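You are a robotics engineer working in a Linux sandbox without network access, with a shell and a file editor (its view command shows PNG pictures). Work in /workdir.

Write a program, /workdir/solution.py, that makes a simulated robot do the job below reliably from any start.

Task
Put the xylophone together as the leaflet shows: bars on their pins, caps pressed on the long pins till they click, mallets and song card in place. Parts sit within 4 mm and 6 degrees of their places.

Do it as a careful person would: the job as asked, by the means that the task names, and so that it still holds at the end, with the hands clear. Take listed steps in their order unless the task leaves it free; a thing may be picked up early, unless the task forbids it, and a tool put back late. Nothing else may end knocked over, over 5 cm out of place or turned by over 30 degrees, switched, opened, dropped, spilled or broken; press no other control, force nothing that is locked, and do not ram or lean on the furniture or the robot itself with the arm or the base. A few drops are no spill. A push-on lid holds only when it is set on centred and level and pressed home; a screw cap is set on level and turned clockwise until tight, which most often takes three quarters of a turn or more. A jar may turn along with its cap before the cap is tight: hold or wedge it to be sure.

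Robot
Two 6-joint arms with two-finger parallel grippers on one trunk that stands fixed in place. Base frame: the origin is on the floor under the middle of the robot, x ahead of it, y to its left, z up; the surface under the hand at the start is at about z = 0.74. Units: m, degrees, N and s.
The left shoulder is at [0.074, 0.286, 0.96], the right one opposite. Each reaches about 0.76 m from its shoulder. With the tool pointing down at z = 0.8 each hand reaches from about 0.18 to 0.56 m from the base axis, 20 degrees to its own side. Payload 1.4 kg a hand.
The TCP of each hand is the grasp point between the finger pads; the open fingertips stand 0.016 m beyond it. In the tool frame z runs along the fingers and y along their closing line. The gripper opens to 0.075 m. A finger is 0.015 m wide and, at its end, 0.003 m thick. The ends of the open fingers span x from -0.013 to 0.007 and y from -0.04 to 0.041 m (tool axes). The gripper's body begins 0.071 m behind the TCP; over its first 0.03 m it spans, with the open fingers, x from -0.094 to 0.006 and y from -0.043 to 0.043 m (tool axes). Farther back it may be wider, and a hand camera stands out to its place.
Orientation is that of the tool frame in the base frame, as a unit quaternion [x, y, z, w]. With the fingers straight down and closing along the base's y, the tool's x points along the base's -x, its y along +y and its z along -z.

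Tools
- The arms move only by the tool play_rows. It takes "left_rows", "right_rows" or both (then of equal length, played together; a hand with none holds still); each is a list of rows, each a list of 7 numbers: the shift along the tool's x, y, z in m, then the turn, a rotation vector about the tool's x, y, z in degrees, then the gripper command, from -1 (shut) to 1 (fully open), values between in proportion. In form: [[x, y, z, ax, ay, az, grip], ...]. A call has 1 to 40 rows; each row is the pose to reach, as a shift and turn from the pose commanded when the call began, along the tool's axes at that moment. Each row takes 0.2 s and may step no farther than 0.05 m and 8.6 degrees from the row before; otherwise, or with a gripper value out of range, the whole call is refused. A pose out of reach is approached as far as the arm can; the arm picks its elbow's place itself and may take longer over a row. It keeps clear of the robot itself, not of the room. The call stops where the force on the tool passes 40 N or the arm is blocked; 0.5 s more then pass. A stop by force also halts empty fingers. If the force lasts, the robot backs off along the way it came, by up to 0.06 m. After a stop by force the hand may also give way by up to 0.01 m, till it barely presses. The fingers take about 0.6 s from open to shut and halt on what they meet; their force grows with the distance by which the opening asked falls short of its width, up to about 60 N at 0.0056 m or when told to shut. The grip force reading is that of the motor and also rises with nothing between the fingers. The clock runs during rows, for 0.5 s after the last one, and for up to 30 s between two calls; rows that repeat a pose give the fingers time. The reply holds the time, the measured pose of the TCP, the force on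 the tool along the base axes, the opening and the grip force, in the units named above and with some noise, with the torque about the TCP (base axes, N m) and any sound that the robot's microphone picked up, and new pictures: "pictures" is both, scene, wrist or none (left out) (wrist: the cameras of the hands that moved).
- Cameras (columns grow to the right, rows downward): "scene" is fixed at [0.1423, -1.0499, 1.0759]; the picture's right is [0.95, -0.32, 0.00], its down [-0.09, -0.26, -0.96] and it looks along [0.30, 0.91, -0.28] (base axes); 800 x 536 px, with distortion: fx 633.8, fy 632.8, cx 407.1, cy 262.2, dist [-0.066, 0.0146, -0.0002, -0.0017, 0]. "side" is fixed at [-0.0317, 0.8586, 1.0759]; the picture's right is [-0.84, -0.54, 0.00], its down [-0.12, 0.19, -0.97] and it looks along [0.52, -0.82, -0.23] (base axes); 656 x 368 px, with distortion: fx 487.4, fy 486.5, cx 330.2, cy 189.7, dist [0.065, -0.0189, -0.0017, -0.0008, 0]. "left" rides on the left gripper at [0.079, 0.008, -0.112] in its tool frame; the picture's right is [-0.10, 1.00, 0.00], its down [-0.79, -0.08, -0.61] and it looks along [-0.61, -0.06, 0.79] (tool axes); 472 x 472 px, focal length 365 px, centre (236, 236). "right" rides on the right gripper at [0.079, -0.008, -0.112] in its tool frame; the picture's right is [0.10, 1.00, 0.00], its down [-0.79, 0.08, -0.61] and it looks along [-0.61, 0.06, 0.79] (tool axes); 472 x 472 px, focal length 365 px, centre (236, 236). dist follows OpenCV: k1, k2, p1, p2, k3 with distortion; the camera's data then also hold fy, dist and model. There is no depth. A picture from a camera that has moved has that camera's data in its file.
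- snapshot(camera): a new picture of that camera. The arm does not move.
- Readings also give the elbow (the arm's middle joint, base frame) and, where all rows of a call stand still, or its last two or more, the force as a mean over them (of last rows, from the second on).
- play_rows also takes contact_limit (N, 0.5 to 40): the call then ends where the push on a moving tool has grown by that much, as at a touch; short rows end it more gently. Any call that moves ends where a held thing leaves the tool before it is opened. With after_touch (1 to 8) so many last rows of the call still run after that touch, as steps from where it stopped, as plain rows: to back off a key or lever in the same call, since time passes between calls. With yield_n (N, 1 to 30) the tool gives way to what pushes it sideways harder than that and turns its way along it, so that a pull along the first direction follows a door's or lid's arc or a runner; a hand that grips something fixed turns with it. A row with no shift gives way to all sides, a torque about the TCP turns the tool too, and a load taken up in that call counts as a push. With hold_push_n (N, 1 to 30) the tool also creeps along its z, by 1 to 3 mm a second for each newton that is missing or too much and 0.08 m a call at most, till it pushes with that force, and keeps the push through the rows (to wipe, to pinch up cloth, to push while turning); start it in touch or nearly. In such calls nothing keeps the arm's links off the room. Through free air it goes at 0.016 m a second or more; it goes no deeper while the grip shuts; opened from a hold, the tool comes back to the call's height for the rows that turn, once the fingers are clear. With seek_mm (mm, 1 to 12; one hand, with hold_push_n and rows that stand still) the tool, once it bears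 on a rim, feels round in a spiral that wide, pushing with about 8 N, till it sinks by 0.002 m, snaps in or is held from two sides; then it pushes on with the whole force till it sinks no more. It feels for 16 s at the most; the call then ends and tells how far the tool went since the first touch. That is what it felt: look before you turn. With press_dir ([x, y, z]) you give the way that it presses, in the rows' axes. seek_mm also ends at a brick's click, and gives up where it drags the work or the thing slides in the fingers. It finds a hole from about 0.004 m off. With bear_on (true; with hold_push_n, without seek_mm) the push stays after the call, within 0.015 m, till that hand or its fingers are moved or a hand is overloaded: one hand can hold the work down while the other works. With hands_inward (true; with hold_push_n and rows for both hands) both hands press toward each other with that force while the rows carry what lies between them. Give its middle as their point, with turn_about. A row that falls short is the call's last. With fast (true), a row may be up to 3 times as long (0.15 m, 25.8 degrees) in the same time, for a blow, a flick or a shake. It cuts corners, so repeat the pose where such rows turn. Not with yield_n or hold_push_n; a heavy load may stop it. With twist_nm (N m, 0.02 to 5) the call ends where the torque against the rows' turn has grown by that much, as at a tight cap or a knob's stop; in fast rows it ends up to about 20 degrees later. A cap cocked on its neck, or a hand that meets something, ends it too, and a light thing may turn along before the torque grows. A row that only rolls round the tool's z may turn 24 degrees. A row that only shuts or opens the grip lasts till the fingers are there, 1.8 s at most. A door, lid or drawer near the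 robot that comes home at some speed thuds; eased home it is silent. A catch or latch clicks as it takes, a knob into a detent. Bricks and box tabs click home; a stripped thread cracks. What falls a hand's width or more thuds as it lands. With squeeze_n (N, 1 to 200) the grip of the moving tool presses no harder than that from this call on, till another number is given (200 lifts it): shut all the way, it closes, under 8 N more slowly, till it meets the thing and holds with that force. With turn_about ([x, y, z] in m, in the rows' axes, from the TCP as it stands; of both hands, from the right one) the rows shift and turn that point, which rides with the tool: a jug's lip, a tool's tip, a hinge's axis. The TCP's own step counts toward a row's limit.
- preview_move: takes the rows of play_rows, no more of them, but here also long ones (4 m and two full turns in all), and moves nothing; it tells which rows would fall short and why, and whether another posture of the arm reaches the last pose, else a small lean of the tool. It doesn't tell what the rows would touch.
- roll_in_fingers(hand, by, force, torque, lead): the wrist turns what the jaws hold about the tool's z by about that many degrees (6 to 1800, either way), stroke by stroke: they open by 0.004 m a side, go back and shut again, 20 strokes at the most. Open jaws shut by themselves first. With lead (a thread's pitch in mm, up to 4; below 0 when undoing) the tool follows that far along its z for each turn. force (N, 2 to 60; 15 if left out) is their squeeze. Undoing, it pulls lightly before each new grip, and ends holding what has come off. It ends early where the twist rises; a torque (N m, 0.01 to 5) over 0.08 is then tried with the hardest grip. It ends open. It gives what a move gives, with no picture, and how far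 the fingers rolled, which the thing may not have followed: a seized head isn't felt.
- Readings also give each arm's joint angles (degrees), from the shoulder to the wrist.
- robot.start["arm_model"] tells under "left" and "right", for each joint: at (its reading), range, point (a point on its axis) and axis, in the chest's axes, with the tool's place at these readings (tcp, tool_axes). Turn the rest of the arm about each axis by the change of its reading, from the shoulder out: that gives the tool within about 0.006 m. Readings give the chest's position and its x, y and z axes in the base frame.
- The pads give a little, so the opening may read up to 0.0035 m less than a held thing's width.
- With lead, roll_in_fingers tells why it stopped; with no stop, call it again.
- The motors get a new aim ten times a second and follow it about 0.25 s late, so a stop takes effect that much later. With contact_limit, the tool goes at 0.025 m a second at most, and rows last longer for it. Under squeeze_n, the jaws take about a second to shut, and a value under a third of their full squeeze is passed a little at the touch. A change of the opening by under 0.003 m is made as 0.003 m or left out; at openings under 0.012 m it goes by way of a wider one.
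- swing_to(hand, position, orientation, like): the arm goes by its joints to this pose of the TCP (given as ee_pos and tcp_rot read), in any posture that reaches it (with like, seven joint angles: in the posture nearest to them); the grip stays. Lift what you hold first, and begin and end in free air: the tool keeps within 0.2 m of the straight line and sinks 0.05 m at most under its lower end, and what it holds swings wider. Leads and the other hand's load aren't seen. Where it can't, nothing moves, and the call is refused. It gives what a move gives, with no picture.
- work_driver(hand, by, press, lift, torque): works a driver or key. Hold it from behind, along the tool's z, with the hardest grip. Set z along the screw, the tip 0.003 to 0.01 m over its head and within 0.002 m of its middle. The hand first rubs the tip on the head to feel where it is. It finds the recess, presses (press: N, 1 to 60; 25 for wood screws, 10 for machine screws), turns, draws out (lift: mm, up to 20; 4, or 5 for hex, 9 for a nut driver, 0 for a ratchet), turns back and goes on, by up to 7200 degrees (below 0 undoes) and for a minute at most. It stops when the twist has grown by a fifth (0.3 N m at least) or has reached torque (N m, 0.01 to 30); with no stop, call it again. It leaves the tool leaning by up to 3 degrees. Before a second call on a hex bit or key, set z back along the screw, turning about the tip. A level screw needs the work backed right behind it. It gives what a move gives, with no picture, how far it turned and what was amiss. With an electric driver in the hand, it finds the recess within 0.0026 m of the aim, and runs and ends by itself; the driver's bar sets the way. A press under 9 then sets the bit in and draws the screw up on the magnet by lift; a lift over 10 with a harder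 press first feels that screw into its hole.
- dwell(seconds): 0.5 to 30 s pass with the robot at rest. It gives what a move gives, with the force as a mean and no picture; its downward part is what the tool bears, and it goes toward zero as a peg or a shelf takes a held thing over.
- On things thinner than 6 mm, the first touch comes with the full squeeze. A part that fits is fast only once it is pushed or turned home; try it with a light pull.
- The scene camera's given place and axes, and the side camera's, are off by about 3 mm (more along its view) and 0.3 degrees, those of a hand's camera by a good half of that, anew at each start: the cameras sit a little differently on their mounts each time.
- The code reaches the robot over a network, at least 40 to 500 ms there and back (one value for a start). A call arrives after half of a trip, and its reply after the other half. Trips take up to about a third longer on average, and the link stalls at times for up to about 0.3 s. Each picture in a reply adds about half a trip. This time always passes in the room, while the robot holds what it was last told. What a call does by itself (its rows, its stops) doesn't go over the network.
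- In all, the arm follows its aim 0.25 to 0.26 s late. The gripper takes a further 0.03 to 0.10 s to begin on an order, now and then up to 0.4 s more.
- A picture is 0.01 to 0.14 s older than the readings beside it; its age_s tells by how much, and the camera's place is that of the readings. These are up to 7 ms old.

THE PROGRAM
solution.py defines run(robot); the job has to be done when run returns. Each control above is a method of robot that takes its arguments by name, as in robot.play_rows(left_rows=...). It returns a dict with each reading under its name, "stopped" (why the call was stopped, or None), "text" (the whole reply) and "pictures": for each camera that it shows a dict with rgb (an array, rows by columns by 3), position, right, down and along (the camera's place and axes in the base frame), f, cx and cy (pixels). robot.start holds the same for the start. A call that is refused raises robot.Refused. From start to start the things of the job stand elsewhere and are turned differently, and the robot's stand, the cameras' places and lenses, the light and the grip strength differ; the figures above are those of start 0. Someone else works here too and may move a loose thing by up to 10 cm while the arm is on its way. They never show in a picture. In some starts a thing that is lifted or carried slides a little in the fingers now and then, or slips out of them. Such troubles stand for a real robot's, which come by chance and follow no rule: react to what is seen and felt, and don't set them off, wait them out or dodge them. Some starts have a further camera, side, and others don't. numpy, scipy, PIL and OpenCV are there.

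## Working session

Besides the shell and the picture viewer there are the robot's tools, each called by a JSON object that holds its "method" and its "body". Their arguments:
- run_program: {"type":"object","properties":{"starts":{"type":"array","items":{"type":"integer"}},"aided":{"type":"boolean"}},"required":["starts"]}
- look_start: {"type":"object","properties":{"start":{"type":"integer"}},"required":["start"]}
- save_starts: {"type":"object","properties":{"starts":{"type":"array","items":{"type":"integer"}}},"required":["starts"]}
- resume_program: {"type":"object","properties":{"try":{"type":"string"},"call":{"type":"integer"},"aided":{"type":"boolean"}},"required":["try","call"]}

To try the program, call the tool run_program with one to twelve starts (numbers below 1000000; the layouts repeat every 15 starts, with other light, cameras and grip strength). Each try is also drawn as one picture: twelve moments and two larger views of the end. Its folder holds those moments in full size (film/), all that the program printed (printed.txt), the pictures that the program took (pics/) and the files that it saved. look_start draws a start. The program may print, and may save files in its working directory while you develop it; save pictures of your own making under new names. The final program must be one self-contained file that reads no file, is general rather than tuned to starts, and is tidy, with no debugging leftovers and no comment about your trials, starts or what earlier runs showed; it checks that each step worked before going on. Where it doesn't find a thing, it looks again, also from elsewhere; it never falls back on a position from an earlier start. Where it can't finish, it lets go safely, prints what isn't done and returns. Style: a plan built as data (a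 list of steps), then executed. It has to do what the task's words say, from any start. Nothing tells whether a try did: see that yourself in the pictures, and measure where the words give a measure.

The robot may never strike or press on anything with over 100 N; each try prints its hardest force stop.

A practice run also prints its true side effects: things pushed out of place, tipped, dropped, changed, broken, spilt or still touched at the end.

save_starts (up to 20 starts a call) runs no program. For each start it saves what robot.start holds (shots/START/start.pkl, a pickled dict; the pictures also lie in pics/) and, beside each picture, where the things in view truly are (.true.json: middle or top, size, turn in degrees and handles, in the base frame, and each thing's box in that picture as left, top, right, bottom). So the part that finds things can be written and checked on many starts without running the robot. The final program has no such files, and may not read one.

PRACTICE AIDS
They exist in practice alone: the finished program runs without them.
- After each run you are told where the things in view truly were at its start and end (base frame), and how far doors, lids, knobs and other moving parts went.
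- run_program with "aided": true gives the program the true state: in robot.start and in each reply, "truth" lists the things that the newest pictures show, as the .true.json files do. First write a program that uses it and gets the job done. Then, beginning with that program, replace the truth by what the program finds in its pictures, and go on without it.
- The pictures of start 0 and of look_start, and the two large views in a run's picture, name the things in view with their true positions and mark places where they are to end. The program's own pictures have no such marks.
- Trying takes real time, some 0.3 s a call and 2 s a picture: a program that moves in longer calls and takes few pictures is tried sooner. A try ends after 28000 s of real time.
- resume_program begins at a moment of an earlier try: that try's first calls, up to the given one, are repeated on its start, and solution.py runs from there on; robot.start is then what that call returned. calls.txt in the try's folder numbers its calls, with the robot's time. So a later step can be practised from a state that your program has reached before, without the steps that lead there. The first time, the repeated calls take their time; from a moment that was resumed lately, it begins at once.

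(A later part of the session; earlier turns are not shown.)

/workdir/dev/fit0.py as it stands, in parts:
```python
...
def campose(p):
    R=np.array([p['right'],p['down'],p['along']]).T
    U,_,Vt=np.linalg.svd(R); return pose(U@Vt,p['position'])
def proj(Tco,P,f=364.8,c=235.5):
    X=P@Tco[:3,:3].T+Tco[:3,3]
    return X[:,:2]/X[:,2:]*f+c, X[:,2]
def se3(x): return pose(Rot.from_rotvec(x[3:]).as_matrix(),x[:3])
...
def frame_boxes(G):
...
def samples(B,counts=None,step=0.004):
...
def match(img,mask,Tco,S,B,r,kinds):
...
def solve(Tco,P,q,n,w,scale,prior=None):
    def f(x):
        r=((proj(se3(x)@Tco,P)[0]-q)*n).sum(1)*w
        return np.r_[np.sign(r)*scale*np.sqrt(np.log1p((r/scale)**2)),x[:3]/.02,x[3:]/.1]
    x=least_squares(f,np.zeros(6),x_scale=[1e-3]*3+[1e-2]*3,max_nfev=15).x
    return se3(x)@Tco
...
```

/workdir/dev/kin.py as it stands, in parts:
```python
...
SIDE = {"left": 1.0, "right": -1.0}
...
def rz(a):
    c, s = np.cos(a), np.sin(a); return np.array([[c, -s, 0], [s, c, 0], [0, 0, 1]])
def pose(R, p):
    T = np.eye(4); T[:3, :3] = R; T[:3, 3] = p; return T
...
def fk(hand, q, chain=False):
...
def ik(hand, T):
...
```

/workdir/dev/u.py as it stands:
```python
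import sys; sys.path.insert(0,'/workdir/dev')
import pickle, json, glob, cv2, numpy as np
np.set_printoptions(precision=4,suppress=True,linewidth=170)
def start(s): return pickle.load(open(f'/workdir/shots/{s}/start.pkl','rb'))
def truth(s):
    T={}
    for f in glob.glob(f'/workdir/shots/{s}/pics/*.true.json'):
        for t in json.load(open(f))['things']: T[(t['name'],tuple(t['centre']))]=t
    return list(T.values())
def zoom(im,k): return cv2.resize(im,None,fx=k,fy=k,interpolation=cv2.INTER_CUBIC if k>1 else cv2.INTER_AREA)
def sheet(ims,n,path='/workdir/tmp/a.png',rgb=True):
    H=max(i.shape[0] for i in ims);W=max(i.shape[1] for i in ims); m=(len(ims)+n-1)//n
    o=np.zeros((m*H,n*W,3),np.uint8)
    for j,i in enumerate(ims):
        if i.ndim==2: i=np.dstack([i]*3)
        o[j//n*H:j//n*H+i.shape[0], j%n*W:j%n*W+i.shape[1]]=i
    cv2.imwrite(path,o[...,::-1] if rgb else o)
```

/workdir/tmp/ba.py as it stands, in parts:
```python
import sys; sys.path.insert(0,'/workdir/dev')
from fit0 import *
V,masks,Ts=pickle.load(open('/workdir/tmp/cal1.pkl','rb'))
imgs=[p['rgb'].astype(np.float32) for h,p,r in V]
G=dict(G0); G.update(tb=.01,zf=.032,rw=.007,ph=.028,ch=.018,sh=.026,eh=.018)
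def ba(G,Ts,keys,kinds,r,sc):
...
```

View /workdir/tmp/a.png

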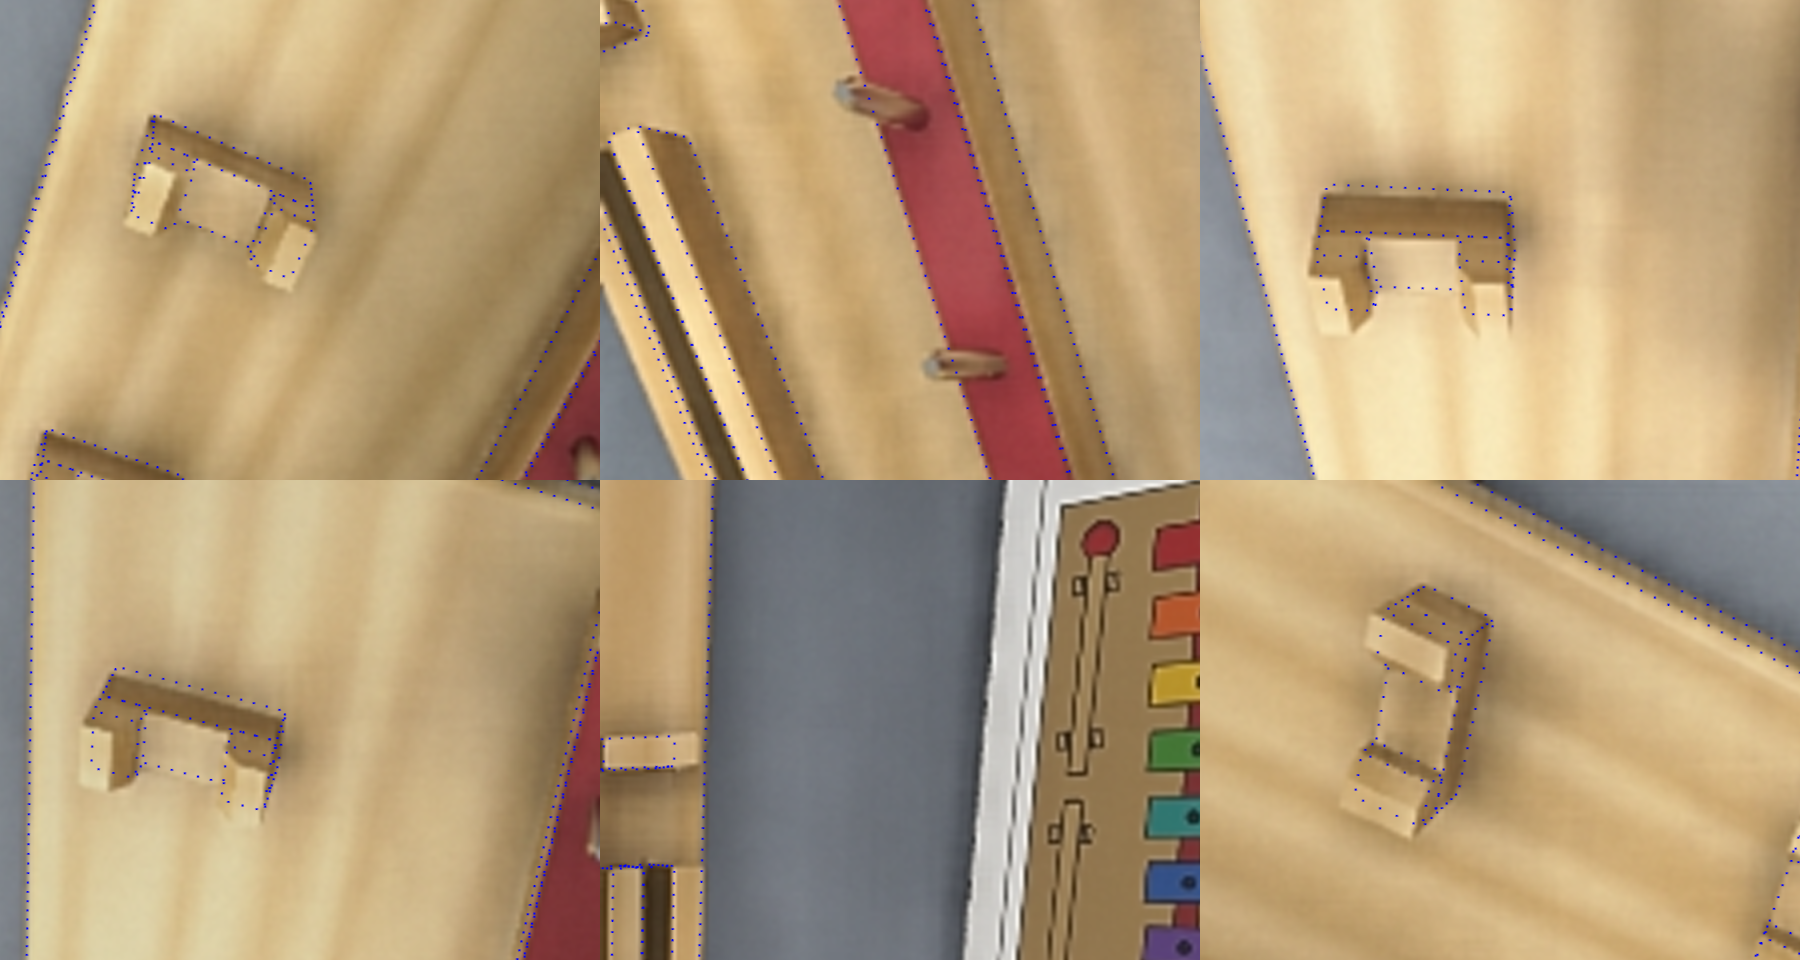

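```bash
cd /workdir; cat > tmp/ba2.py <<'EOF'
exec(open('/workdir/tmp/ba.py').read().split("k1=[")[0])
G.update(tb=.01,zf=.033,fw=.007,rw=.007,f0=-.164,f1=.164,g0=-.164,g1=.164,va=.015+.03514,vb=.015-.03514,sa=-.049,sb=.049,tf=.001)
for it in range(10): G,Ts,e,sd=ba(G,Ts,['cu1'],['board','felt'],5,1. if it<6 else .5)
print(e)
pickle.dump((G,Ts),open('/workdir/tmp/cal2.pkl','wb'))
g,T2=G,Ts
k1=['tb','zf','tf','fw','va','vb']
for it in range(8): g,T2,e,sd=ba(g,T2,k1,['board','felt'],3,.5)
print(e,{k:float(round(g[k]*1000,2)) for k in k1},sd*1000)
Two=pose(rz(-np.pi/2),[.53,0,.74])
for (h,p,r),T in zip(V,Ts):
    Cn=campose(p); Ct=Two@np.linalg.inv(T); Tt=pose(Rot.from_quat(r[h+'_tcp_rot']).as_matrix(),r[h+'_ee_pos'])
    E=Ct@np.linalg.inv(Cn); tt=E@Tt
    q=np.delete(r[h+'_joint angles'],2)
    print(h[0],q,'dp',((tt-Tt)[:3,3]*1000).round(1),'dR tool',Rot.from_matrix(Tt[:3,:3].T@tt[:3,:3]).as_rotvec(degrees=True).round(1),'dq',(ik(h,tt)-ik(h,Tt)).round(1) if ik(h,tt) is not None else None,'read-cmd',(q-ik(h,r['cmd'])).round(1))
# pins
ims=[]
Ls=.15-.007*np.arange(8)
for j in [1,7,9,14,16,24,31,36]:
  for row,(i,s,top) in enumerate([(3,-1,.047),(4,-1,.047),(5,1,.058),(3,1,.058)]):
    base=np.array([-.14+.04*i,.015+s*.28*Ls[i],.033]); P=np.array([base,base+[0,0,top-.033]]); uv,_=proj(Ts[j],P); c=uv.mean(0).astype(int)
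    if c.min()<20 or c.max()>451 or masks[V[j][0]][c[1],c[0]]: continue
    o=zoom(V[j][1]['rgb'][c[1]-20:c[1]+20,c[0]-20:c[0]+20],6)
    for p in uv: cv2.circle(o,tuple(np.round((p-c+20.5)*6-.5).astype(int).tolist()),2,(0,255,0),-1)
    ims.append(o)
sheet(ims,7)
EOF
python3 tmp/ba2.py
```

```text
0.20587812334921718
0.16389942149358222 {'tb': 9.75, 'zf': 32.41, 'tf': 0.41, 'fw': 7.07, 'va': 50.48, 'vb': -20.33} [0.161  0.1345 0.0503 0.0207 0.1089 0.0896]
l [ 50.2  30.4  87.1  47.  104.8  40.7] dp [-6.6 -2.1 -2.5] dR tool [1.5 0.2 0.2] dq [ 0.4 -1.1  2.4 -2.  -1.2 -0. ] read-cmd [ 0.3 -1.   1.2  1.3 -2.  -2.8]
l [ 36.1  46.5  55.1  66.9  88.3 -20.5] dp [-1.8  3.  -1.5] dR tool [ 1.1 -1.4 -0.3] dq [-0.7 -2.2  4.2 -2.9 -1.6 -0.4] read-cmd [-0.3 -1.1  0.9 -2.6  2.6  5.8]
l [40.3 46.2 64.  68.6 89.7 14.4] dp [-2.4  1.5 -0.8] dR tool [ 1.9 -0.1 -0. ] dq [-0.6 -1.4  2.6 -1.8 -1.9 -0.6] read-cmd [-0.1  1.6 -0.7  0.9 -1.4 -5.4]
l [29.3 39.8 72.6 66.7 93.8 57. ] dp [-0.9  0.8 -0.4] dR tool [ 1.5  0.8 -0.2] dq [-0.6 -1.2  2.1 -1.8 -1.5 -0.5] read-cmd [-0.3  1.3 -0.8  1.  -0.7 -5. ]
l [  4.9  27.   95.4  51.4  79.2 -50.6] dp [-0.7  0.8 -2.1] dR tool [ 0.1 -1.9  0.1] dq [-0.8 -1.   2.  -2.  -1.6 -0.6] read-cmd [ 0.2  1.5 -0.8  1.5  1.9  5.6]
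l [ 33.3  18.9 106.1  49.1  95.1  37.7] dp [-4.4 -0.5  0.1] dR tool [1.8 0.1 0. ] dq [-0.3 -1.5  2.1 -1.6 -1.6 -0.4] read-cmd [-0.2  1.3 -0.8  1.1 -2.  -5.7]
l [ 49.1   3.9 121.   39.3 101.1  36.2] dp [-5.7 -0.9 -1.8] dR tool [ 1.7  0.1 -0.1] dq [ 0.1 -1.3  1.9 -1.5 -1.4  0.1] read-cmd [-0.3  0.9 -1.1  2.5 -2.   1.6]
l [ 25.2  52.6  57.   62.6  70.6 102.7] dp [-0.8 11.1  0.2] dR tool [1.2 1.2 0.4] dq [-1.4 -3.   5.9 -4.  -1.1 -1.4] read-cmd [-0.3 -1.2  1.8 -2.3  2.4 -3.4]
l [44.3 32.8 82.4 56.6 93.9 42.2] dp [-5.5 -2.1 -1.9] dR tool [1.6 0.2 0.1] dq [ 0.2 -1.3  2.5 -2.2 -1.3  0.1] read-cmd [ 0.2  0.8 -1.   1.6 -3.3  5.8]
l [21.2 43.1 70.3 62.  75.4 94.8] dp [-0.2  4.9  0.5] dR tool [1.3 1.  0.2] dq [-0.9 -1.7  3.3 -2.7 -0.9 -0.7] read-cmd [-0.5 -1.1  1.3 -1.6  3.5 -5.6]
l [ -1.7  46.6  54.3  75.   71.9 -76.2] dp [-1.6  4.2  1. ] dR tool [-0.8 -1.7  0.2] dq [-1.1 -1.9  3.3 -2.2 -1.6 -0.9] read-cmd [ 0.  -1.1  0.8 -0.8  1.   4.7]
l [ 12.6  22.4  98.3  55.4  78.6 -57.2] dp [-1.2  0.3 -0.7] dR tool [ 0.2 -1.9  0.3] dq [-0.8 -1.   1.5 -1.2 -1.8 -1. ] read-cmd [-0.2  1.2 -1.   2.8 -1.5 -2.2]
l [ 15.9  35.9  80.2  53.8  71.9 -61.3] dp [-1.6  2.4  0. ] dR tool [-0.2 -1.6  0.1] dq [-0.8 -1.3  2.3 -1.7 -1.4 -0.6] read-cmd [-0.1 -1.4  1.9 -0.6  2.   1.3]
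l [ 36.    8.  119.   40.4 100.3  33.9] dp [-4.6 -0.1 -1.3] dR tool [ 1.7 -0.1 -0.1] dq [-0.2 -1.6  2.2 -1.7 -1.5 -0.3] read-cmd [-0.3  1.4 -1.1  2.3 -2.8 -5.9]
l [27.5 48.2 59.2 73.9 86.1 56.1] dp [ 0.1 -0.4 -0.2] dR tool [1.8 0.2 0.1] dq [-0.4 -1.5  2.8 -2.6 -1.2 -0.4] read-cmd [ 0.3 -1.3  1.7 -2.7  1.8 -1.2]
l [ 20.2  48.6  56.2  71.6  85.3 -43.1] dp [-2.1 -0.4 -1.7] dR tool [ 0.5 -1.7  0.1] dq [-0.4 -1.7  3.3 -2.4 -1.5 -0.4] read-cmd [ 0.2 -1.2  0.9  1.   0.2  5.8]
l [27.5 48.5 55.6 71.6 93.8 35.7] dp [-1.5  0.3 -2.2] dR tool [1.8 0.1 0. ] dq [-0.5 -1.8  3.7 -2.9 -1.6 -0.6] read-cmd [-0.1  1.5  0.8 -0.8 -1.4 -5.8]
l [ 47.7  17.8 108.3  43.7 107.5  52.9] dp [-5.6  0.3 -3. ] dR tool [1.6 0.6 0.1] dq [-0.  -1.3  2.5 -2.1 -1.4 -0.3] read-cmd [-0.2  1.3 -0.9  2.8 -1.8 -1.3]
l [38.7 24.5 89.5 54.4 92.8  6.8] dp [-3.7 -2.2 -0.2] dR tool [ 1.3 -0.7 -0.3] dq [ 0.1 -1.1  1.6 -1.4 -1.2  0.3] read-cmd [ 0.1 -1.1  1.  -2.8  2.6  5.6]
l [  9.7  50.6  54.4  68.4  79.8 -63.4] dp [-1.8  3.5 -0.4] dR tool [-0.4 -1.7 -0.2] dq [-0.9 -2.1  3.9 -2.7 -1.4 -0.5] read-cmd [-0.9 -1.   1.3 -2.1  2.5  5.8]
l [25.3 46.5 53.9 80.4 88.4 23.6] dp [-0.9 -1.1 -2.1] dR tool [ 1.9 -0.6  0.1] dq [-0.4 -1.8  3.6 -3.  -1.5 -0.4] read-cmd [ 0.   1.7 -0.2 -0.8 -1.5 -5.9]
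l [51.1 39.2 67.3 66.8 96.6 41.7] dp [-6.5 -0.8 -1.4] dR tool [1.6 0.4 0.2] dq [ 0.2 -1.6  3.1 -2.1 -1.4 -0.1] read-cmd [ 1.   1.8 -1.2  2.3 -2.7 -1.9]
r [34.4 26.3 94.9 40.3 89.1 -0.7] dp [-6.6 10.3  2.6] dR tool [ 1.3 -4.4  3.3] dq [ 2.  -3.6  5.5 -6.2  2.1  5.2] read-cmd [ 0.1 -1.   1.2  1.8 -0.9 -0.7]
r [44.7 43.9 58.4 62.  94.2 21.8] dp [-7.2 11.9  1.7] dR tool [-0.6 -4.5  3.5] dq [ 1.8 -4.5  7.9 -7.5  1.9  4.9] read-cmd [ 0.  -1.8  1.9 -3.6 -1.4 -2.3]
r [ 14.7  54.1  53.1  64.2  69.1 105.9] dp [ 1.7 -0.4 -1. ] dR tool [-4.5 -0.5  2.2] dq [ 0.5 -5.5 10.6 -9.7  1.9  4.2] read-cmd [-0.7 -1.   1.   0.7  3.4 -5.9]
r [34.  43.1 71.8 65.4 86.5 62.8] dp [-2.5 12.1 -2.1] dR tool [-3.3 -3.2  3.3] dq [ 1.9 -3.8  6.6 -7.2  1.6  5.4] read-cmd [ 0.6  1.3 -0.4 -0.7 -3.3  5.6]
r [ 19.5  35.8  79.   55.8  87.1 -14. ] dp [-2.5  4.7 -0.8] dR tool [ 2.5 -4.1  3.7] dq [ 0.9 -4.3  7.2 -7.4  1.8  4.8] read-cmd [-0.1  1.2 -0.7  1.2  1.1  5.8]
r [42.6 30.  87.2 51.8 91.2 10.2] dp [-7.8 12.8 -0.4] dR tool [ 0.7 -4.7  3.4] dq [ 2.4 -3.4  5.4 -6.3  2.2  5.6] read-cmd [ 0.7  1.5 -1.   0.9 -2.1 -4.6]
r [ 23.6  44.6  61.2  68.2  88.5 -40.9] dp [-4.9  4.3 -2.6] dR tool [ 4.7 -2.6  3.9] dq [ 1.2 -5.9 10.7 -9.8  2.3  5.1] read-cmd [-0.4 -1.4  1.2 -2.7  1.9  5.9]
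r [ 47.9  47.8  56.3  72.1 104.   74.2] dp [-6.  14.2 -1.5] dR tool [-3.9 -2.6  4.4] dq [ 2.2 -4.3  8.1 -7.8  1.9  5.5] read-cmd [ 0.  -1.4  1.4 -1.  -1.9 -5.8]
r [21.3 49.1 46.8 79.1 95.6 38.6] dp [ 2.4  4.2 -4.6] dR tool [-1.7 -4.4  4.5] dq [ 0.7 -6.1 11.6 -9.9  1.7  4.6] read-cmd [-1.4 -0.5  0.7 -1.4  3.2  5.6]
r [29.6 62.5 40.4 72.7 65.8 97.5] dp [ 4.6  6.8 -6.7] dR tool [-3.7 -1.6  2.1] dq [ 1.  -4.1  8.9 -9.   2.3  4.7] read-cmd [ 0.2 -1.2  1.9  1.1  2.9 -5.7]
r [ 39.1  14.  112.1  40.7 101.4  41.6] dp [-4.1  9.9  0.7] dR tool [-2.1 -4.4  4.7] dq [ 2.3 -3.5  4.8 -5.6  2.2  5.9] read-cmd [-0.4  1.3 -0.6  2.3 -2.   2.9]
r [28.  36.8 79.1 50.4 94.1 13.1] dp [-2.5  7.8  1.8] dR tool [ 0.6 -4.6  4.2] dq [ 1.4 -3.9  6.3 -6.5  2.2  5.2] read-cmd [ 0.1 -1.   1.3 -2.1  1.9  2.8]
r [32.2 37.1 65.8 72.6 93.3 51.1] dp [-1.3  8.9 -0.9] dR tool [-2.6 -4.   3.9] dq [ 1.5 -4.6  7.5 -7.2  1.9  5. ] read-cmd [-0.1 -0.   1.1 -3.2 -0.3 -5.4]
r [24.8 33.5 74.9 63.7 92.5 12.8] dp [-2.3  8.3 -0.2] dR tool [ 0.5 -4.6  4.1] dq [ 1.4 -4.2  6.5 -6.5  1.9  5.3] read-cmd [ 0.1  1.5 -1.   2.   1.2  5.5]
r [17.  49.3 54.6 67.5 58.4 97.6] dp [-1.5  3.3 -2.5] dR tool [-3.9 -1.1  1.1] dq [ 0.9 -5.5 10.3 -9.5  2.   4.3] read-cmd [ 0.2 -0.8  0.8 -0.8  3.3 -5.9]
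r [27.8 27.2 89.3 59.3 89.2 26.7] dp [-2.5  9.9 -0.8] dR tool [-0.9 -4.6  3.9] dq [ 1.7 -3.9  5.5 -6.1  1.7  5.6] read-cmd [-0.2  1.1 -0.7  1.5 -3.2  5.8]
r [ 40.1  -1.3 129.1  37.2 103.8  37.8] dp [-4.8 11.   1.5] dR tool [-1.8 -4.5  4.7] dq [ 3.1 -3.5  3.8 -4.1  2.5  6.6] read-cmd [-0.3  1.  -0.9  2.8 -1.9 -2.1]
r [ 50.5  13.9 110.   38.2 102.2  35.5] dp [-7.5 13.1  1.9] dR tool [-1.3 -4.7  4.5] dq [ 3.  -2.8  4.  -5.2  3.   6.3] read-cmd [-0.2 -1.   1.1 -2.1  1.   1.3]
r [32.5 22.7 93.4 54.1 91.7 -2.6] dp [-4.4  8.   0.4] dR tool [ 1.9 -4.4  4. ] dq [ 1.8 -3.8  5.3 -5.8  2.3  5.6] read-cmd [ 0.1 -1.3  1.3 -2.9  2.7  5.3]
r [ 45.2  25.4  93.6  53.2 104.9  56.8] dp [-6.  13.4  0.5] dR tool [-3.1 -3.6  4.6] dq [ 2.6 -3.2  4.9 -5.6  2.   5.9] read-cmd [-0.1 -1.   1.   1.  -2.4 -5.9]
r [46.9 30.7 70.3 74.  92.9 49.3] dp [-4.9 13.2 -2.6] dR tool [-2.1 -4.6  4. ] dq [ 2.5 -3.7  6.1 -6.7  2.7  6.2] read-cmd [-0.2 -1.6  1.  -3.7  2.2  2.3]
r [35.1 51.6 52.9 68.2 92.9 24.5] dp [-3.2  8.3 -2.1] dR tool [-0.9 -4.5  4.1] dq [ 1.2 -5.5 10.3 -9.1  1.4  4.9] read-cmd [-0.5 -1.   1.5  1.5 -0.6  3.8]
```

View /workdir/tmp/a.png

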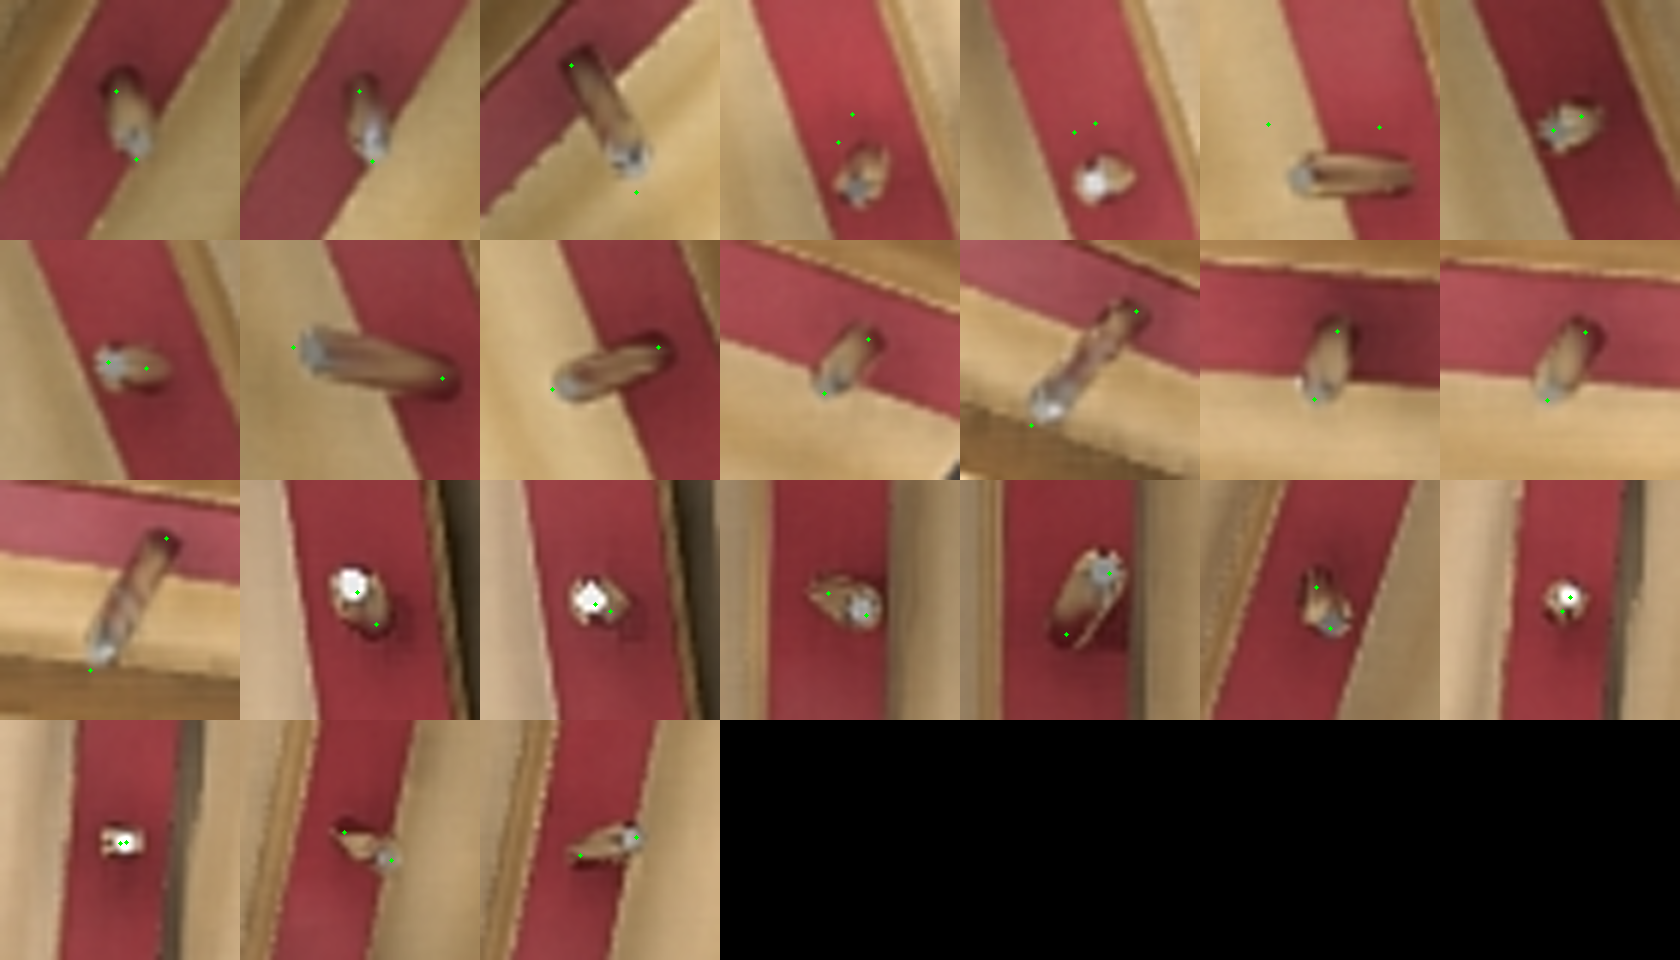

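```bash
cd /workdir; cat > tmp/ba3.py <<'EOF'
import sys; sys.path.insert(0,'/workdir/dev')
from fit0 import *
V,masks,_=pickle.load(open('/workdir/tmp/cal1.pkl','rb')); G,Ts=pickle.load(open('/workdir/tmp/cal2.pkl','rb'))
imgs=[p['rgb'].astype(np.float32) for h,p,r in V]
G.update(zs=.0455,zl=.055,pitch=.04,f=364.8,c=235.5,bb=0.,bf=0.,tf=.0005)
def tips(G):
    i=np.arange(8); u=(i-3.5)*G['pitch']
    return np.r_[np.c_[u,G['vb']+G['sb']*u,np.full(8,G['zs'])],np.c_[u,G['va']+G['sa']*u,np.full(8,G['zl'])]]
def find_tips(img,mask,T,P,r):
    uv,z=proj(T,P); eye=np.linalg.inv(T)[:3,3]; out=[]
    sat=(img[...,0]-img[...,2])/(img[...,0]+img[...,2]+10)
    for k in range(16):
        g=P[k]+(P[k]-eye)*(P[k,2]-.01)/(eye[2]-P[k,2])
        if abs(g[0])>.165 or abs(g[1])>.105: continue
        s=.002*364.8/z[k]; R=int(r+2*s+1); c=np.round(uv[k]).astype(int)
        if c.min()<R or c.max()>471-R or mask[c[1]-R:c[1]+R+1,c[0]-R:c[0]+R+1].any() or s<1.8: continue
        w=np.clip(1-sat[c[1]-R:c[1]+R+1,c[0]-R:c[0]+R+1]/.16,0,1); b=cv2.GaussianBlur(w,(0,0),s*.6)
        y,x=np.unravel_index(b.argmax(),b.shape)
        if b.max()<.35: continue
        Y,X=np.mgrid[:2*R+1,:2*R+1]; w=w*((X-x)**2+(Y-y)**2<(1.5*s)**2)
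        out.append((k,c[0]-R+(w*X).sum()/w.sum(),c[1]-R+(w*Y).sum()/w.sum()))
    return np.array(out).reshape(-1,3)
def ba(G,Ts,keys,r,sc,rt):
    B=frame_boxes(G); S=samples(B,step=.003); cs=S[5]; Ps=[np.r_[S[0],tips(G)]]; Gs=[G]; n0=len(S[0])
    for k in keys:
        g=dict(G); g[k]+=1e-5; Ps.append(np.r_[samples(frame_boxes(g),cs)[0],tips(g)]); Gs.append(g)
    nk=len(keys); H=np.diag([1/(10 if k in('f','c','bb','bf') else .01)**2 for k in keys]); b=np.zeros(nk); st=[]; E=[];Et=[];cov=[]
    for (h,p,_),img,T in zip(V,imgs,Ts):
        i,q,n,w=match(img,masks[h],T,S,B,r,['board','felt']); t=find_tips(img,masks[h],T,tips(G),rt); m=len(t)
        kb=np.r_[S[4][i]=='board',np.zeros(2*m)]; kf=np.r_[S[4][i]=='felt',np.zeros(2*m)]
        i=np.r_[i,np.repeat(t[:,0].astype(int)+n0,2)]; q=np.r_[q,np.repeat(t[:,1:],2,0)]; n=np.r_[n,np.tile(np.eye(2),(m,1))]; w=np.r_[w,np.full(2*m,2.)]
        res=lambda g,P: ((proj(T,P[i],g['f'],g['c'])[0]-q)*n).sum(1)+kb*g['bb']+kf*g['bf']
        X=Ps[0][i]@T[:3,:3].T+T[:3,3]; e=res(G,Ps[0]); E.append(e); Et.append(e[w==2])
        gx=np.c_[n*364.8/X[:,2:],-(n*X[:,:2]).sum(1)*364.8/X[:,2]**2]
        Jc=np.c_[gx,np.cross(X,gx)]; Jg=np.stack([(res(g,P)-e)/1e-5 for g,P in zip(Gs[1:],Ps[1:])],1)
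        W=w**2/(1+(e/np.where(w==2,3*sc,sc))**2)
        A=np.linalg.inv(Jc.T@(W[:,None]*Jc)+np.diag([1/.01**2]*3+[1/.05**2]*3)); C=Jc.T@(W[:,None]*Jg); bc=Jc.T@(W*e)
        H+=Jg.T@(W[:,None]*Jg)-C.T@A@C; b+=Jg.T@(W*e)-C.T@A@bc; st.append((A,C,bc)); cov.append(A)
    x=-np.linalg.solve(H,b); G=dict(G)
    for k,v in zip(keys,x): G[k]+=v
    Ts=[se3(-A@(bc+C@x))@T for (A,C,bc),T in zip(st,Ts)]
    return G,Ts,(np.median(abs(np.concatenate(E))),np.median(abs(np.concatenate(Et))),len(np.concatenate(Et))//2),cov
for it in range(6): G,Ts,e,cov=ba(G,Ts,['zs','zl'],5,1,10)
for keys in (['zs','zl','tb','zf','tf','fw','va','vb','pitch','bb','bf'],['zs','zl','tb','zf','tf','fw','va','vb','pitch','bb','bf','f','c','sa','sb']):
    for it in range(10): G,Ts,e,cov=ba(G,Ts,keys,3,.5,3)
    print(e,{k:float(round(G[k]*(1 if k in('f','c','bb','bf') else 1000),2)) for k in keys})
    if 'f' not in keys: pickle.dump((G,Ts,cov),open('/workdir/tmp/cal3.pkl','wb'))
EOF
python3 tmp/ba3.py
cat > tmp/em.py <<'EOF'
import sys; sys.path.insert(0,'/workdir/dev')
from fit0 import *
V,masks,_=pickle.load(open('/workdir/tmp/cal1.pkl','rb')); G,Ts,cov=pickle.load(open('/workdir/tmp/cal3.pkl','rb'))
Two=pose(rz(-np.pi/2),[.53,0,.74])
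def grav(h,q):
    T,p,a=fk(h,q,True); ms=[(1.5,(p[1]+p[2])/2,1),(1.,(p[2]+p[3])/2,2),(.45,(p[3]+p[4])/2,3),(.4,p[4],4),(.7,T[:3,3]-.1*T[:3,2]-.035*T[:3,0],5)]
    return np.array([sum(np.cross(c-p[j],[0,0,-9.81*m])@a[j] for m,c,l in ms if l>=j) for j in range(6)])
for h in SIDE:
    D=[]
    for (hh,p,r),T in zip(V,Ts):
        if hh!=h: continue
        q=np.delete(r[h+'_joint angles'],2); Tt=fk(h,q); C=campose(p); D.append((q,np.linalg.inv(Tt)@C,C,Two@np.linalg.inv(T),grav(h,q),np.sign(q-ik(h,r['cmd']))))
    M=D[0][1]; print(h,'mount',M[:3].ravel(), np.std([d[1][:3,3] for d in D],0))
    D=[(ik(h,C@np.linalg.inv(M)),C,Ct,g,s) for q,_,C,Ct,g,s in D]
    names={'off':range(6),'base':range(6,12),'tool':range(12,18),'grav':range(18,24),'lash':range(24,30),'gain':range(30,36)}
    for use in (['off'],['off','tool'],['off','base'],['off','grav'],['off','grav','tool'],['off','base','tool'],['off','base','tool','grav'],['off','base','tool','grav','lash'],['off','base','tool','grav','gain']):
        idx=[i for u in use for i in names[u]]
        def f(y,raw=False):
            x=np.zeros(36); x[idx]=y; o=[]
            for q,C,Ct,g,s in D:
                P=pose(np.eye(3),[.06,.3*SIDE[h],.96])
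                Tm=P@se3(x[6:12]*[.001,.001,.001,.01745,.01745,.01745])@np.linalg.inv(P)@fk(h,q+x[:6]+x[18:24]*g+x[24:30]*s+x[30:36]*(q-[30,30,80,60,90,0])/100)@se3(x[12:18]*[.001,.001,.001,.01745,.01745,.01745])
                E=np.linalg.inv(Tm)@Ct@np.linalg.inv(M)
                o.append(np.r_[E[:3,3]*1000,Rot.from_matrix(E[:3,:3]).as_rotvec(degrees=True)*3])
            return np.array(o) if raw else np.r_[np.ravel(o),y*.1]
        y=least_squares(f,np.zeros(len(idx))).x; o=f(y,True)
        print(use,'rms mm',o[:,:3].std(0).round(2),'deg',(o[:,3:].std(0)/3).round(2)); 
        if len(use)>=3: print('     ',y.round(1))
EOF
python3 tmp/em.py
```

```text
(np.float64(0.16542707849307034), np.float64(0.3083438576251325), 85) {'zs': 43.79, 'zl': 52.15, 'tb': 10.43, 'zf': 32.86, 'tf': 0.84, 'fw': 7.19, 'va': 50.27, 'vb': -20.38, 'pitch': 40.15, 'bb': -0.47, 'bf': -0.27}
(np.float64(0.17023043881431682), np.float64(0.27866882865492926), 85) {'zs': 43.94, 'zl': 52.34, 'tb': 10.75, 'zf': 32.99, 'tf': 0.83, 'fw': 7.19, 'va': 50.29, 'vb': -20.33, 'pitch': 40.14, 'bb': -0.61, 'bf': -0.28, 'f': 366.19, 'c': 235.95, 'sa': -50.08, 'sb': 48.88}
left mount [-0.054  -0.7779 -0.6261  0.0763  0.9985 -0.0483 -0.0261  0.002  -0.01   -0.6266  0.7793 -0.1111] [0.0031 0.0083 0.0032]
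['off'] rms mm [2.34 1.82 1.45] deg [0.26 0.23 0.17]
['off', 'tool'] rms mm [1.74 1.94 1.14] deg [0.33 0.22 0.16]
['off', 'base'] rms mm [1.29 0.92 0.63] deg [0.17 0.22 0.19]
['off', 'grav'] rms mm [1.46 1.58 1.31] deg [0.35 0.29 0.18]
['off', 'grav', 'tool'] rms mm [1.31 1.67 1.27] deg [0.32 0.24 0.17]
      [-0.5 -1.3 -1.1 -2.5 -1.5 -0.   0.   0.   0.7 -0.6  4.3  2.4  0.4 -0.7 -3.1  0.  -0.1  0.5]
['off', 'base', 'tool'] rms mm [0.65 0.94 0.6 ] deg [0.16 0.2  0.18]
      [-0.2  0.4 -0.1 -1.2 -1.8  0.  -6.4  3.8 -5.4  0.5 -0.4  0.2 -1.3 -0.5 -5.4  0.3 -0.   0.4]
['off', 'base', 'tool', 'grav'] rms mm [0.67 0.93 0.5 ] deg [0.14 0.16 0.18]
      [-0.2  0.7  2.6 -0.9 -1.9  0.  -6.9  4.5 -5.5  0.3 -0.8  0.2 -1.1 -0.5 -3.4  0.3  0.   0.3  0.   0.  -0.6  0.9  2.   0.5]
['off', 'base', 'tool', 'grav', 'lash'] rms mm [0.39 0.55 0.47] deg [0.11 0.12 0.11]
      [-0.2  0.6  0.8 -0.9 -1.8 -0.1 -7.2  3.5 -4.2  0.3 -0.6  0.2 -1.2 -0.2 -2.5  0.2 -0.1  0.3 -0.   0.  -0.2  0.9  0.5  0.3  0.1  0.   0.   0.1  0.2  0.2]
['off', 'base', 'tool', 'grav', 'gain'] rms mm [0.64 0.88 0.51] deg [0.14 0.16 0.15]
      [-0.2 -0.6  3.1 -0.5 -1.9  0.1 -6.1  4.5 -6.9  0.2 -0.9  0.2 -1.5 -0.5 -2.4  0.2 -0.1  0.3  0.   0.2 -0.8  0.9 -1.8  0.9  0.2 -1.4 -0.  -0.4 -3.1 -0.1]
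right mount [ 0.0975 -0.775  -0.6243  0.0753  0.9952  0.0786  0.0579 -0.0074  0.0042 -0.627   0.779  -0.1104] [0.0038 0.0078 0.0036]
['off'] rms mm [4.7  3.91 2.59] deg [0.46 0.25 0.33]
['off', 'tool'] rms mm [3.36 4.16 1.35] deg [0.6  0.48 0.38]
['off', 'base'] rms mm [1.18 1.66 1.01] deg [0.12 0.21 0.26]
['off', 'grav'] rms mm [2.75 3.34 1.68] deg [0.73 0.53 0.36]
['off', 'grav', 'tool'] rms mm [2.23 3.43 1.58] deg [0.69 0.47 0.35]
      [ 1.4 -3.7 -3.9 -7.4  1.9  3.1 -0.   0.1  2.  -4.4  2.8  6.8  1.5  1.6 -9.4 -0.1  0.   1.9]
['off', 'base', 'tool'] rms mm [1.01 1.52 1.  ] deg [0.13 0.21 0.26]
      [  0.2  -0.2   0.7  -5.4   1.5   3.  -18.9  -3.6   1.6  -0.6   0.2   0.2  -0.3   2.4  -1.3  -0.3  -0.    1.1]
['off', 'base', 'tool', 'grav'] rms mm [1.06 1.43 0.85] deg [0.15 0.15 0.24]
      [  0.2  -1.2   3.2  -5.    1.3   2.9 -17.9  -2.5  -1.9  -0.3  -0.5   0.2   0.1   2.2   0.1  -0.1   0.2   1.2   0.    0.1  -0.5   0.4   2.5   2.3]
['off', 'base', 'tool', 'grav', 'lash'] rms mm [0.78 1.34 0.74] deg [0.14 0.14 0.14]
      [  0.1  -1.    3.3  -4.9   1.2   2.8 -17.4  -1.4  -3.4   0.   -1.    0.1   0.    2.1  -0.2  -0.    0.1   1.2  -0.    0.1  -0.5   0.4   2.5   1.    0.1  -0.   -0.   -0.
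   0.2   0.2]
['off', 'base', 'tool', 'grav', 'gain'] rms mm [0.93 1.38 0.59] deg [0.15 0.14 0.19]
      [  0.1   1.1  -1.   -4.3   1.3   2.9 -16.5  -0.6  -3.5  -0.1  -0.7   0.1  -0.4   2.2   2.4  -0.1   0.1   1.2   0.   -0.2   0.4  -0.8  -1.6   1.3   1.3   4.3  -0.   -1.6
  -3.   -0.3]
```

```bash
cd /workdir
cat > tmp/t.py <<'EOF'
import sys; sys.path.insert(0,'/workdir/dev')
from fit0 import *
for h in SIDE:
    Ms=[]
    for s in range(15):
        d=start(s); Ms.append(np.linalg.inv(pose(Rot.from_quat(d[h+'_tcp_rot']).as_matrix(),d[h+'_ee_pos']))@campose(d['pictures'][h]))
    print(np.mean(Ms,0)[:3].round(5).tolist(),np.std(Ms,0)[:3].max(), Rot.from_matrix(np.mean(Ms,0)[:3,:3]).as_quat())
    np.save(f'/workdir/tmp/M_{h}.npy',pose(Rot.from_matrix(np.mean(Ms,0)[:3,:3]).as_matrix(),np.mean(Ms,0)[:3,3]))
L=pickle.load(open('/workdir/runs/002_start14/log.pkl','rb'))
for i in range(2,14,2):
    h='left'; r=L[i-1][1]; p=L[i][1]['pictures'][h]; qc=ik(h,r['cmd'])
    print((np.delete(r[h+'_joint angles'],2)-qc).round(1),(ik(h,campose(p)@np.linalg.inv(np.load('/workdir/tmp/M_left.npy')))-qc).round(1),p['age_s'])
EOF
python3 tmp/t.py; sed -i "s/M=D\[0\]\[1\]; print.*/M=np.load(f'\/workdir\/tmp\/M_{h}.npy')/" tmp/em.py; python3 tmp/em.py
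```

```text
[[-0.09742, -0.78706, -0.60914, 0.07884], [0.99524, -0.07712, -0.05953, 0.00766], [-0.00012, -0.61204, 0.79083, -0.11258]] 0.0015213773003136513 [-0.2173 -0.2395  0.701   0.6357]
[[0.09688, -0.78711, -0.60916, 0.07901], [0.99529, 0.0765, 0.05945, -0.00756], [-0.00019, -0.61205, 0.79081, -0.11229]] 0.001248251402469716 [-0.2396 -0.2173  0.6359  0.7007]
[ 0.3 -1.   1.2  1.3 -2.  -2.8] [ 0.3 -0.9  0.8  1.1 -1.  -0.5] 0.032
[-0.3 -1.1  0.9 -2.6  2.6  5.8] [-0.2 -0.8  0.3 -0.3  0.9  0.8] 0.041
[-0.1  1.6 -0.7  0.9 -1.4 -5.4] [-0.   1.7 -0.8  0.7 -0.7 -0.9] 0.02
[-0.3  1.3 -0.8  1.  -0.7 -5. ] [-0.3  1.4 -0.8  0.8 -0.7 -0.6] 0.025
[ 0.2  1.5 -0.8  1.5  1.9  5.6] [ 0.1  1.5 -0.9  0.8  0.9  0.9] 0.044
[-0.2  1.3 -0.8  1.1 -2.  -5.7] [ 0.1  1.4 -0.9  0.8 -0.8 -0.7] 0.04
['off'] rms mm [2.4  1.77 1.46] deg [0.27 0.23 0.17]
['off', 'tool'] rms mm [1.8  1.91 1.14] deg [0.34 0.22 0.16]
['off', 'base'] rms mm [1.29 0.92 0.63] deg [0.17 0.22 0.2 ]
['off', 'grav'] rms mm [1.5  1.55 1.32] deg [0.35 0.29 0.18]
['off', 'grav', 'tool'] rms mm [1.36 1.64 1.28] deg [0.33 0.24 0.17]
      [-0.5 -1.3 -1.1 -2.5 -1.5 -0.  -0.   0.   0.7 -0.7  4.3  2.3  0.4 -0.6 -3.2  0.1 -0.1  0.5]
['off', 'base', 'tool'] rms mm [0.66 0.94 0.59] deg [0.16 0.2  0.19]
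      [-0.2  0.4 -0.1 -1.3 -1.8  0.  -6.5  3.8 -5.4  0.5 -0.4  0.2 -1.3 -0.5 -5.4  0.3 -0.   0.4]
['off', 'base', 'tool', 'grav'] rms mm [0.68 0.93 0.5 ] deg [0.14 0.16 0.18]
      [-0.2  0.7  2.5 -0.9 -1.9  0.  -6.9  4.5 -5.4  0.3 -0.7  0.2 -1.1 -0.5 -3.3  0.2  0.   0.3  0.   0.  -0.6  0.9  2.   0.6]
['off', 'base', 'tool', 'grav', 'lash'] rms mm [0.39 0.55 0.47] deg [0.11 0.12 0.11]
      [-0.2  0.6  0.7 -1.  -1.8 -0.1 -7.2  3.5 -4.   0.3 -0.6  0.2 -1.2 -0.3 -2.5  0.2 -0.1  0.3 -0.   0.  -0.2  0.9  0.5  0.4  0.1  0.   0.   0.1  0.2  0.2]
['off', 'base', 'tool', 'grav', 'gain'] rms mm [0.65 0.89 0.51] deg [0.14 0.16 0.15]
      [-0.2 -0.4  3.  -0.5 -1.9  0.1 -6.1  4.5 -6.9  0.2 -0.9  0.2 -1.5 -0.6 -2.5  0.2 -0.1  0.3 -0.   0.1 -0.7  0.8 -1.4  0.9  0.2 -1.1 -0.  -0.4 -2.7 -0.1]
['off'] rms mm [4.62 3.93 2.62] deg [0.47 0.29 0.31]
['off', 'tool'] rms mm [3.37 4.16 1.34] deg [0.62 0.5  0.37]
['off', 'base'] rms mm [1.1  1.63 1.  ] deg [0.12 0.2  0.25]
['off', 'grav'] rms mm [2.74 3.37 1.62] deg [0.73 0.54 0.35]
['off', 'grav', 'tool'] rms mm [2.24 3.43 1.56] deg [0.69 0.48 0.35]
      [ 1.4 -3.7 -3.9 -7.4  1.9  2.9 -0.   0.1  2.  -4.5  2.9  6.1  1.5  1.2 -9.4 -0.1  0.1  2. ]
['off', 'base', 'tool'] rms mm [1.01 1.53 1.01] deg [0.13 0.21 0.25]
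      [  0.2  -0.2   0.7  -5.4   1.5   2.9 -18.9  -3.7   1.6  -0.6   0.2   0.2  -0.2   2.1  -1.4  -0.2  -0.    1.3]
['off', 'base', 'tool', 'grav'] rms mm [1.06 1.44 0.86] deg [0.15 0.15 0.24]
      [  0.2  -1.2   3.2  -5.    1.3   2.8 -17.9  -2.6  -2.   -0.2  -0.5   0.2   0.2   1.9  -0.    0.    0.2   1.3  -0.    0.1  -0.5   0.4   2.5   1.9]
['off', 'base', 'tool', 'grav', 'lash'] rms mm [0.77 1.35 0.75] deg [0.14 0.13 0.14]
      [  0.1  -1.    3.4  -4.9   1.2   2.7 -17.4  -1.5  -3.5   0.1  -1.    0.1   0.1   1.8  -0.3   0.    0.2   1.3   0.    0.1  -0.5   0.4   2.5   0.7   0.1  -0.   -0.   -0.
   0.2   0.1]
['off', 'base', 'tool', 'grav', 'gain'] rms mm [0.94 1.38 0.6 ] deg [0.15 0.14 0.18]
      [  0.1   0.9  -1.   -4.2   1.3   2.8 -16.4  -0.5  -4.2  -0.1  -0.7   0.1  -0.3   1.9   2.4   0.    0.1   1.3   0.   -0.2   0.4  -0.9  -1.3   1.2   1.3   4.1  -0.   -1.7
  -2.7  -0.3]
```

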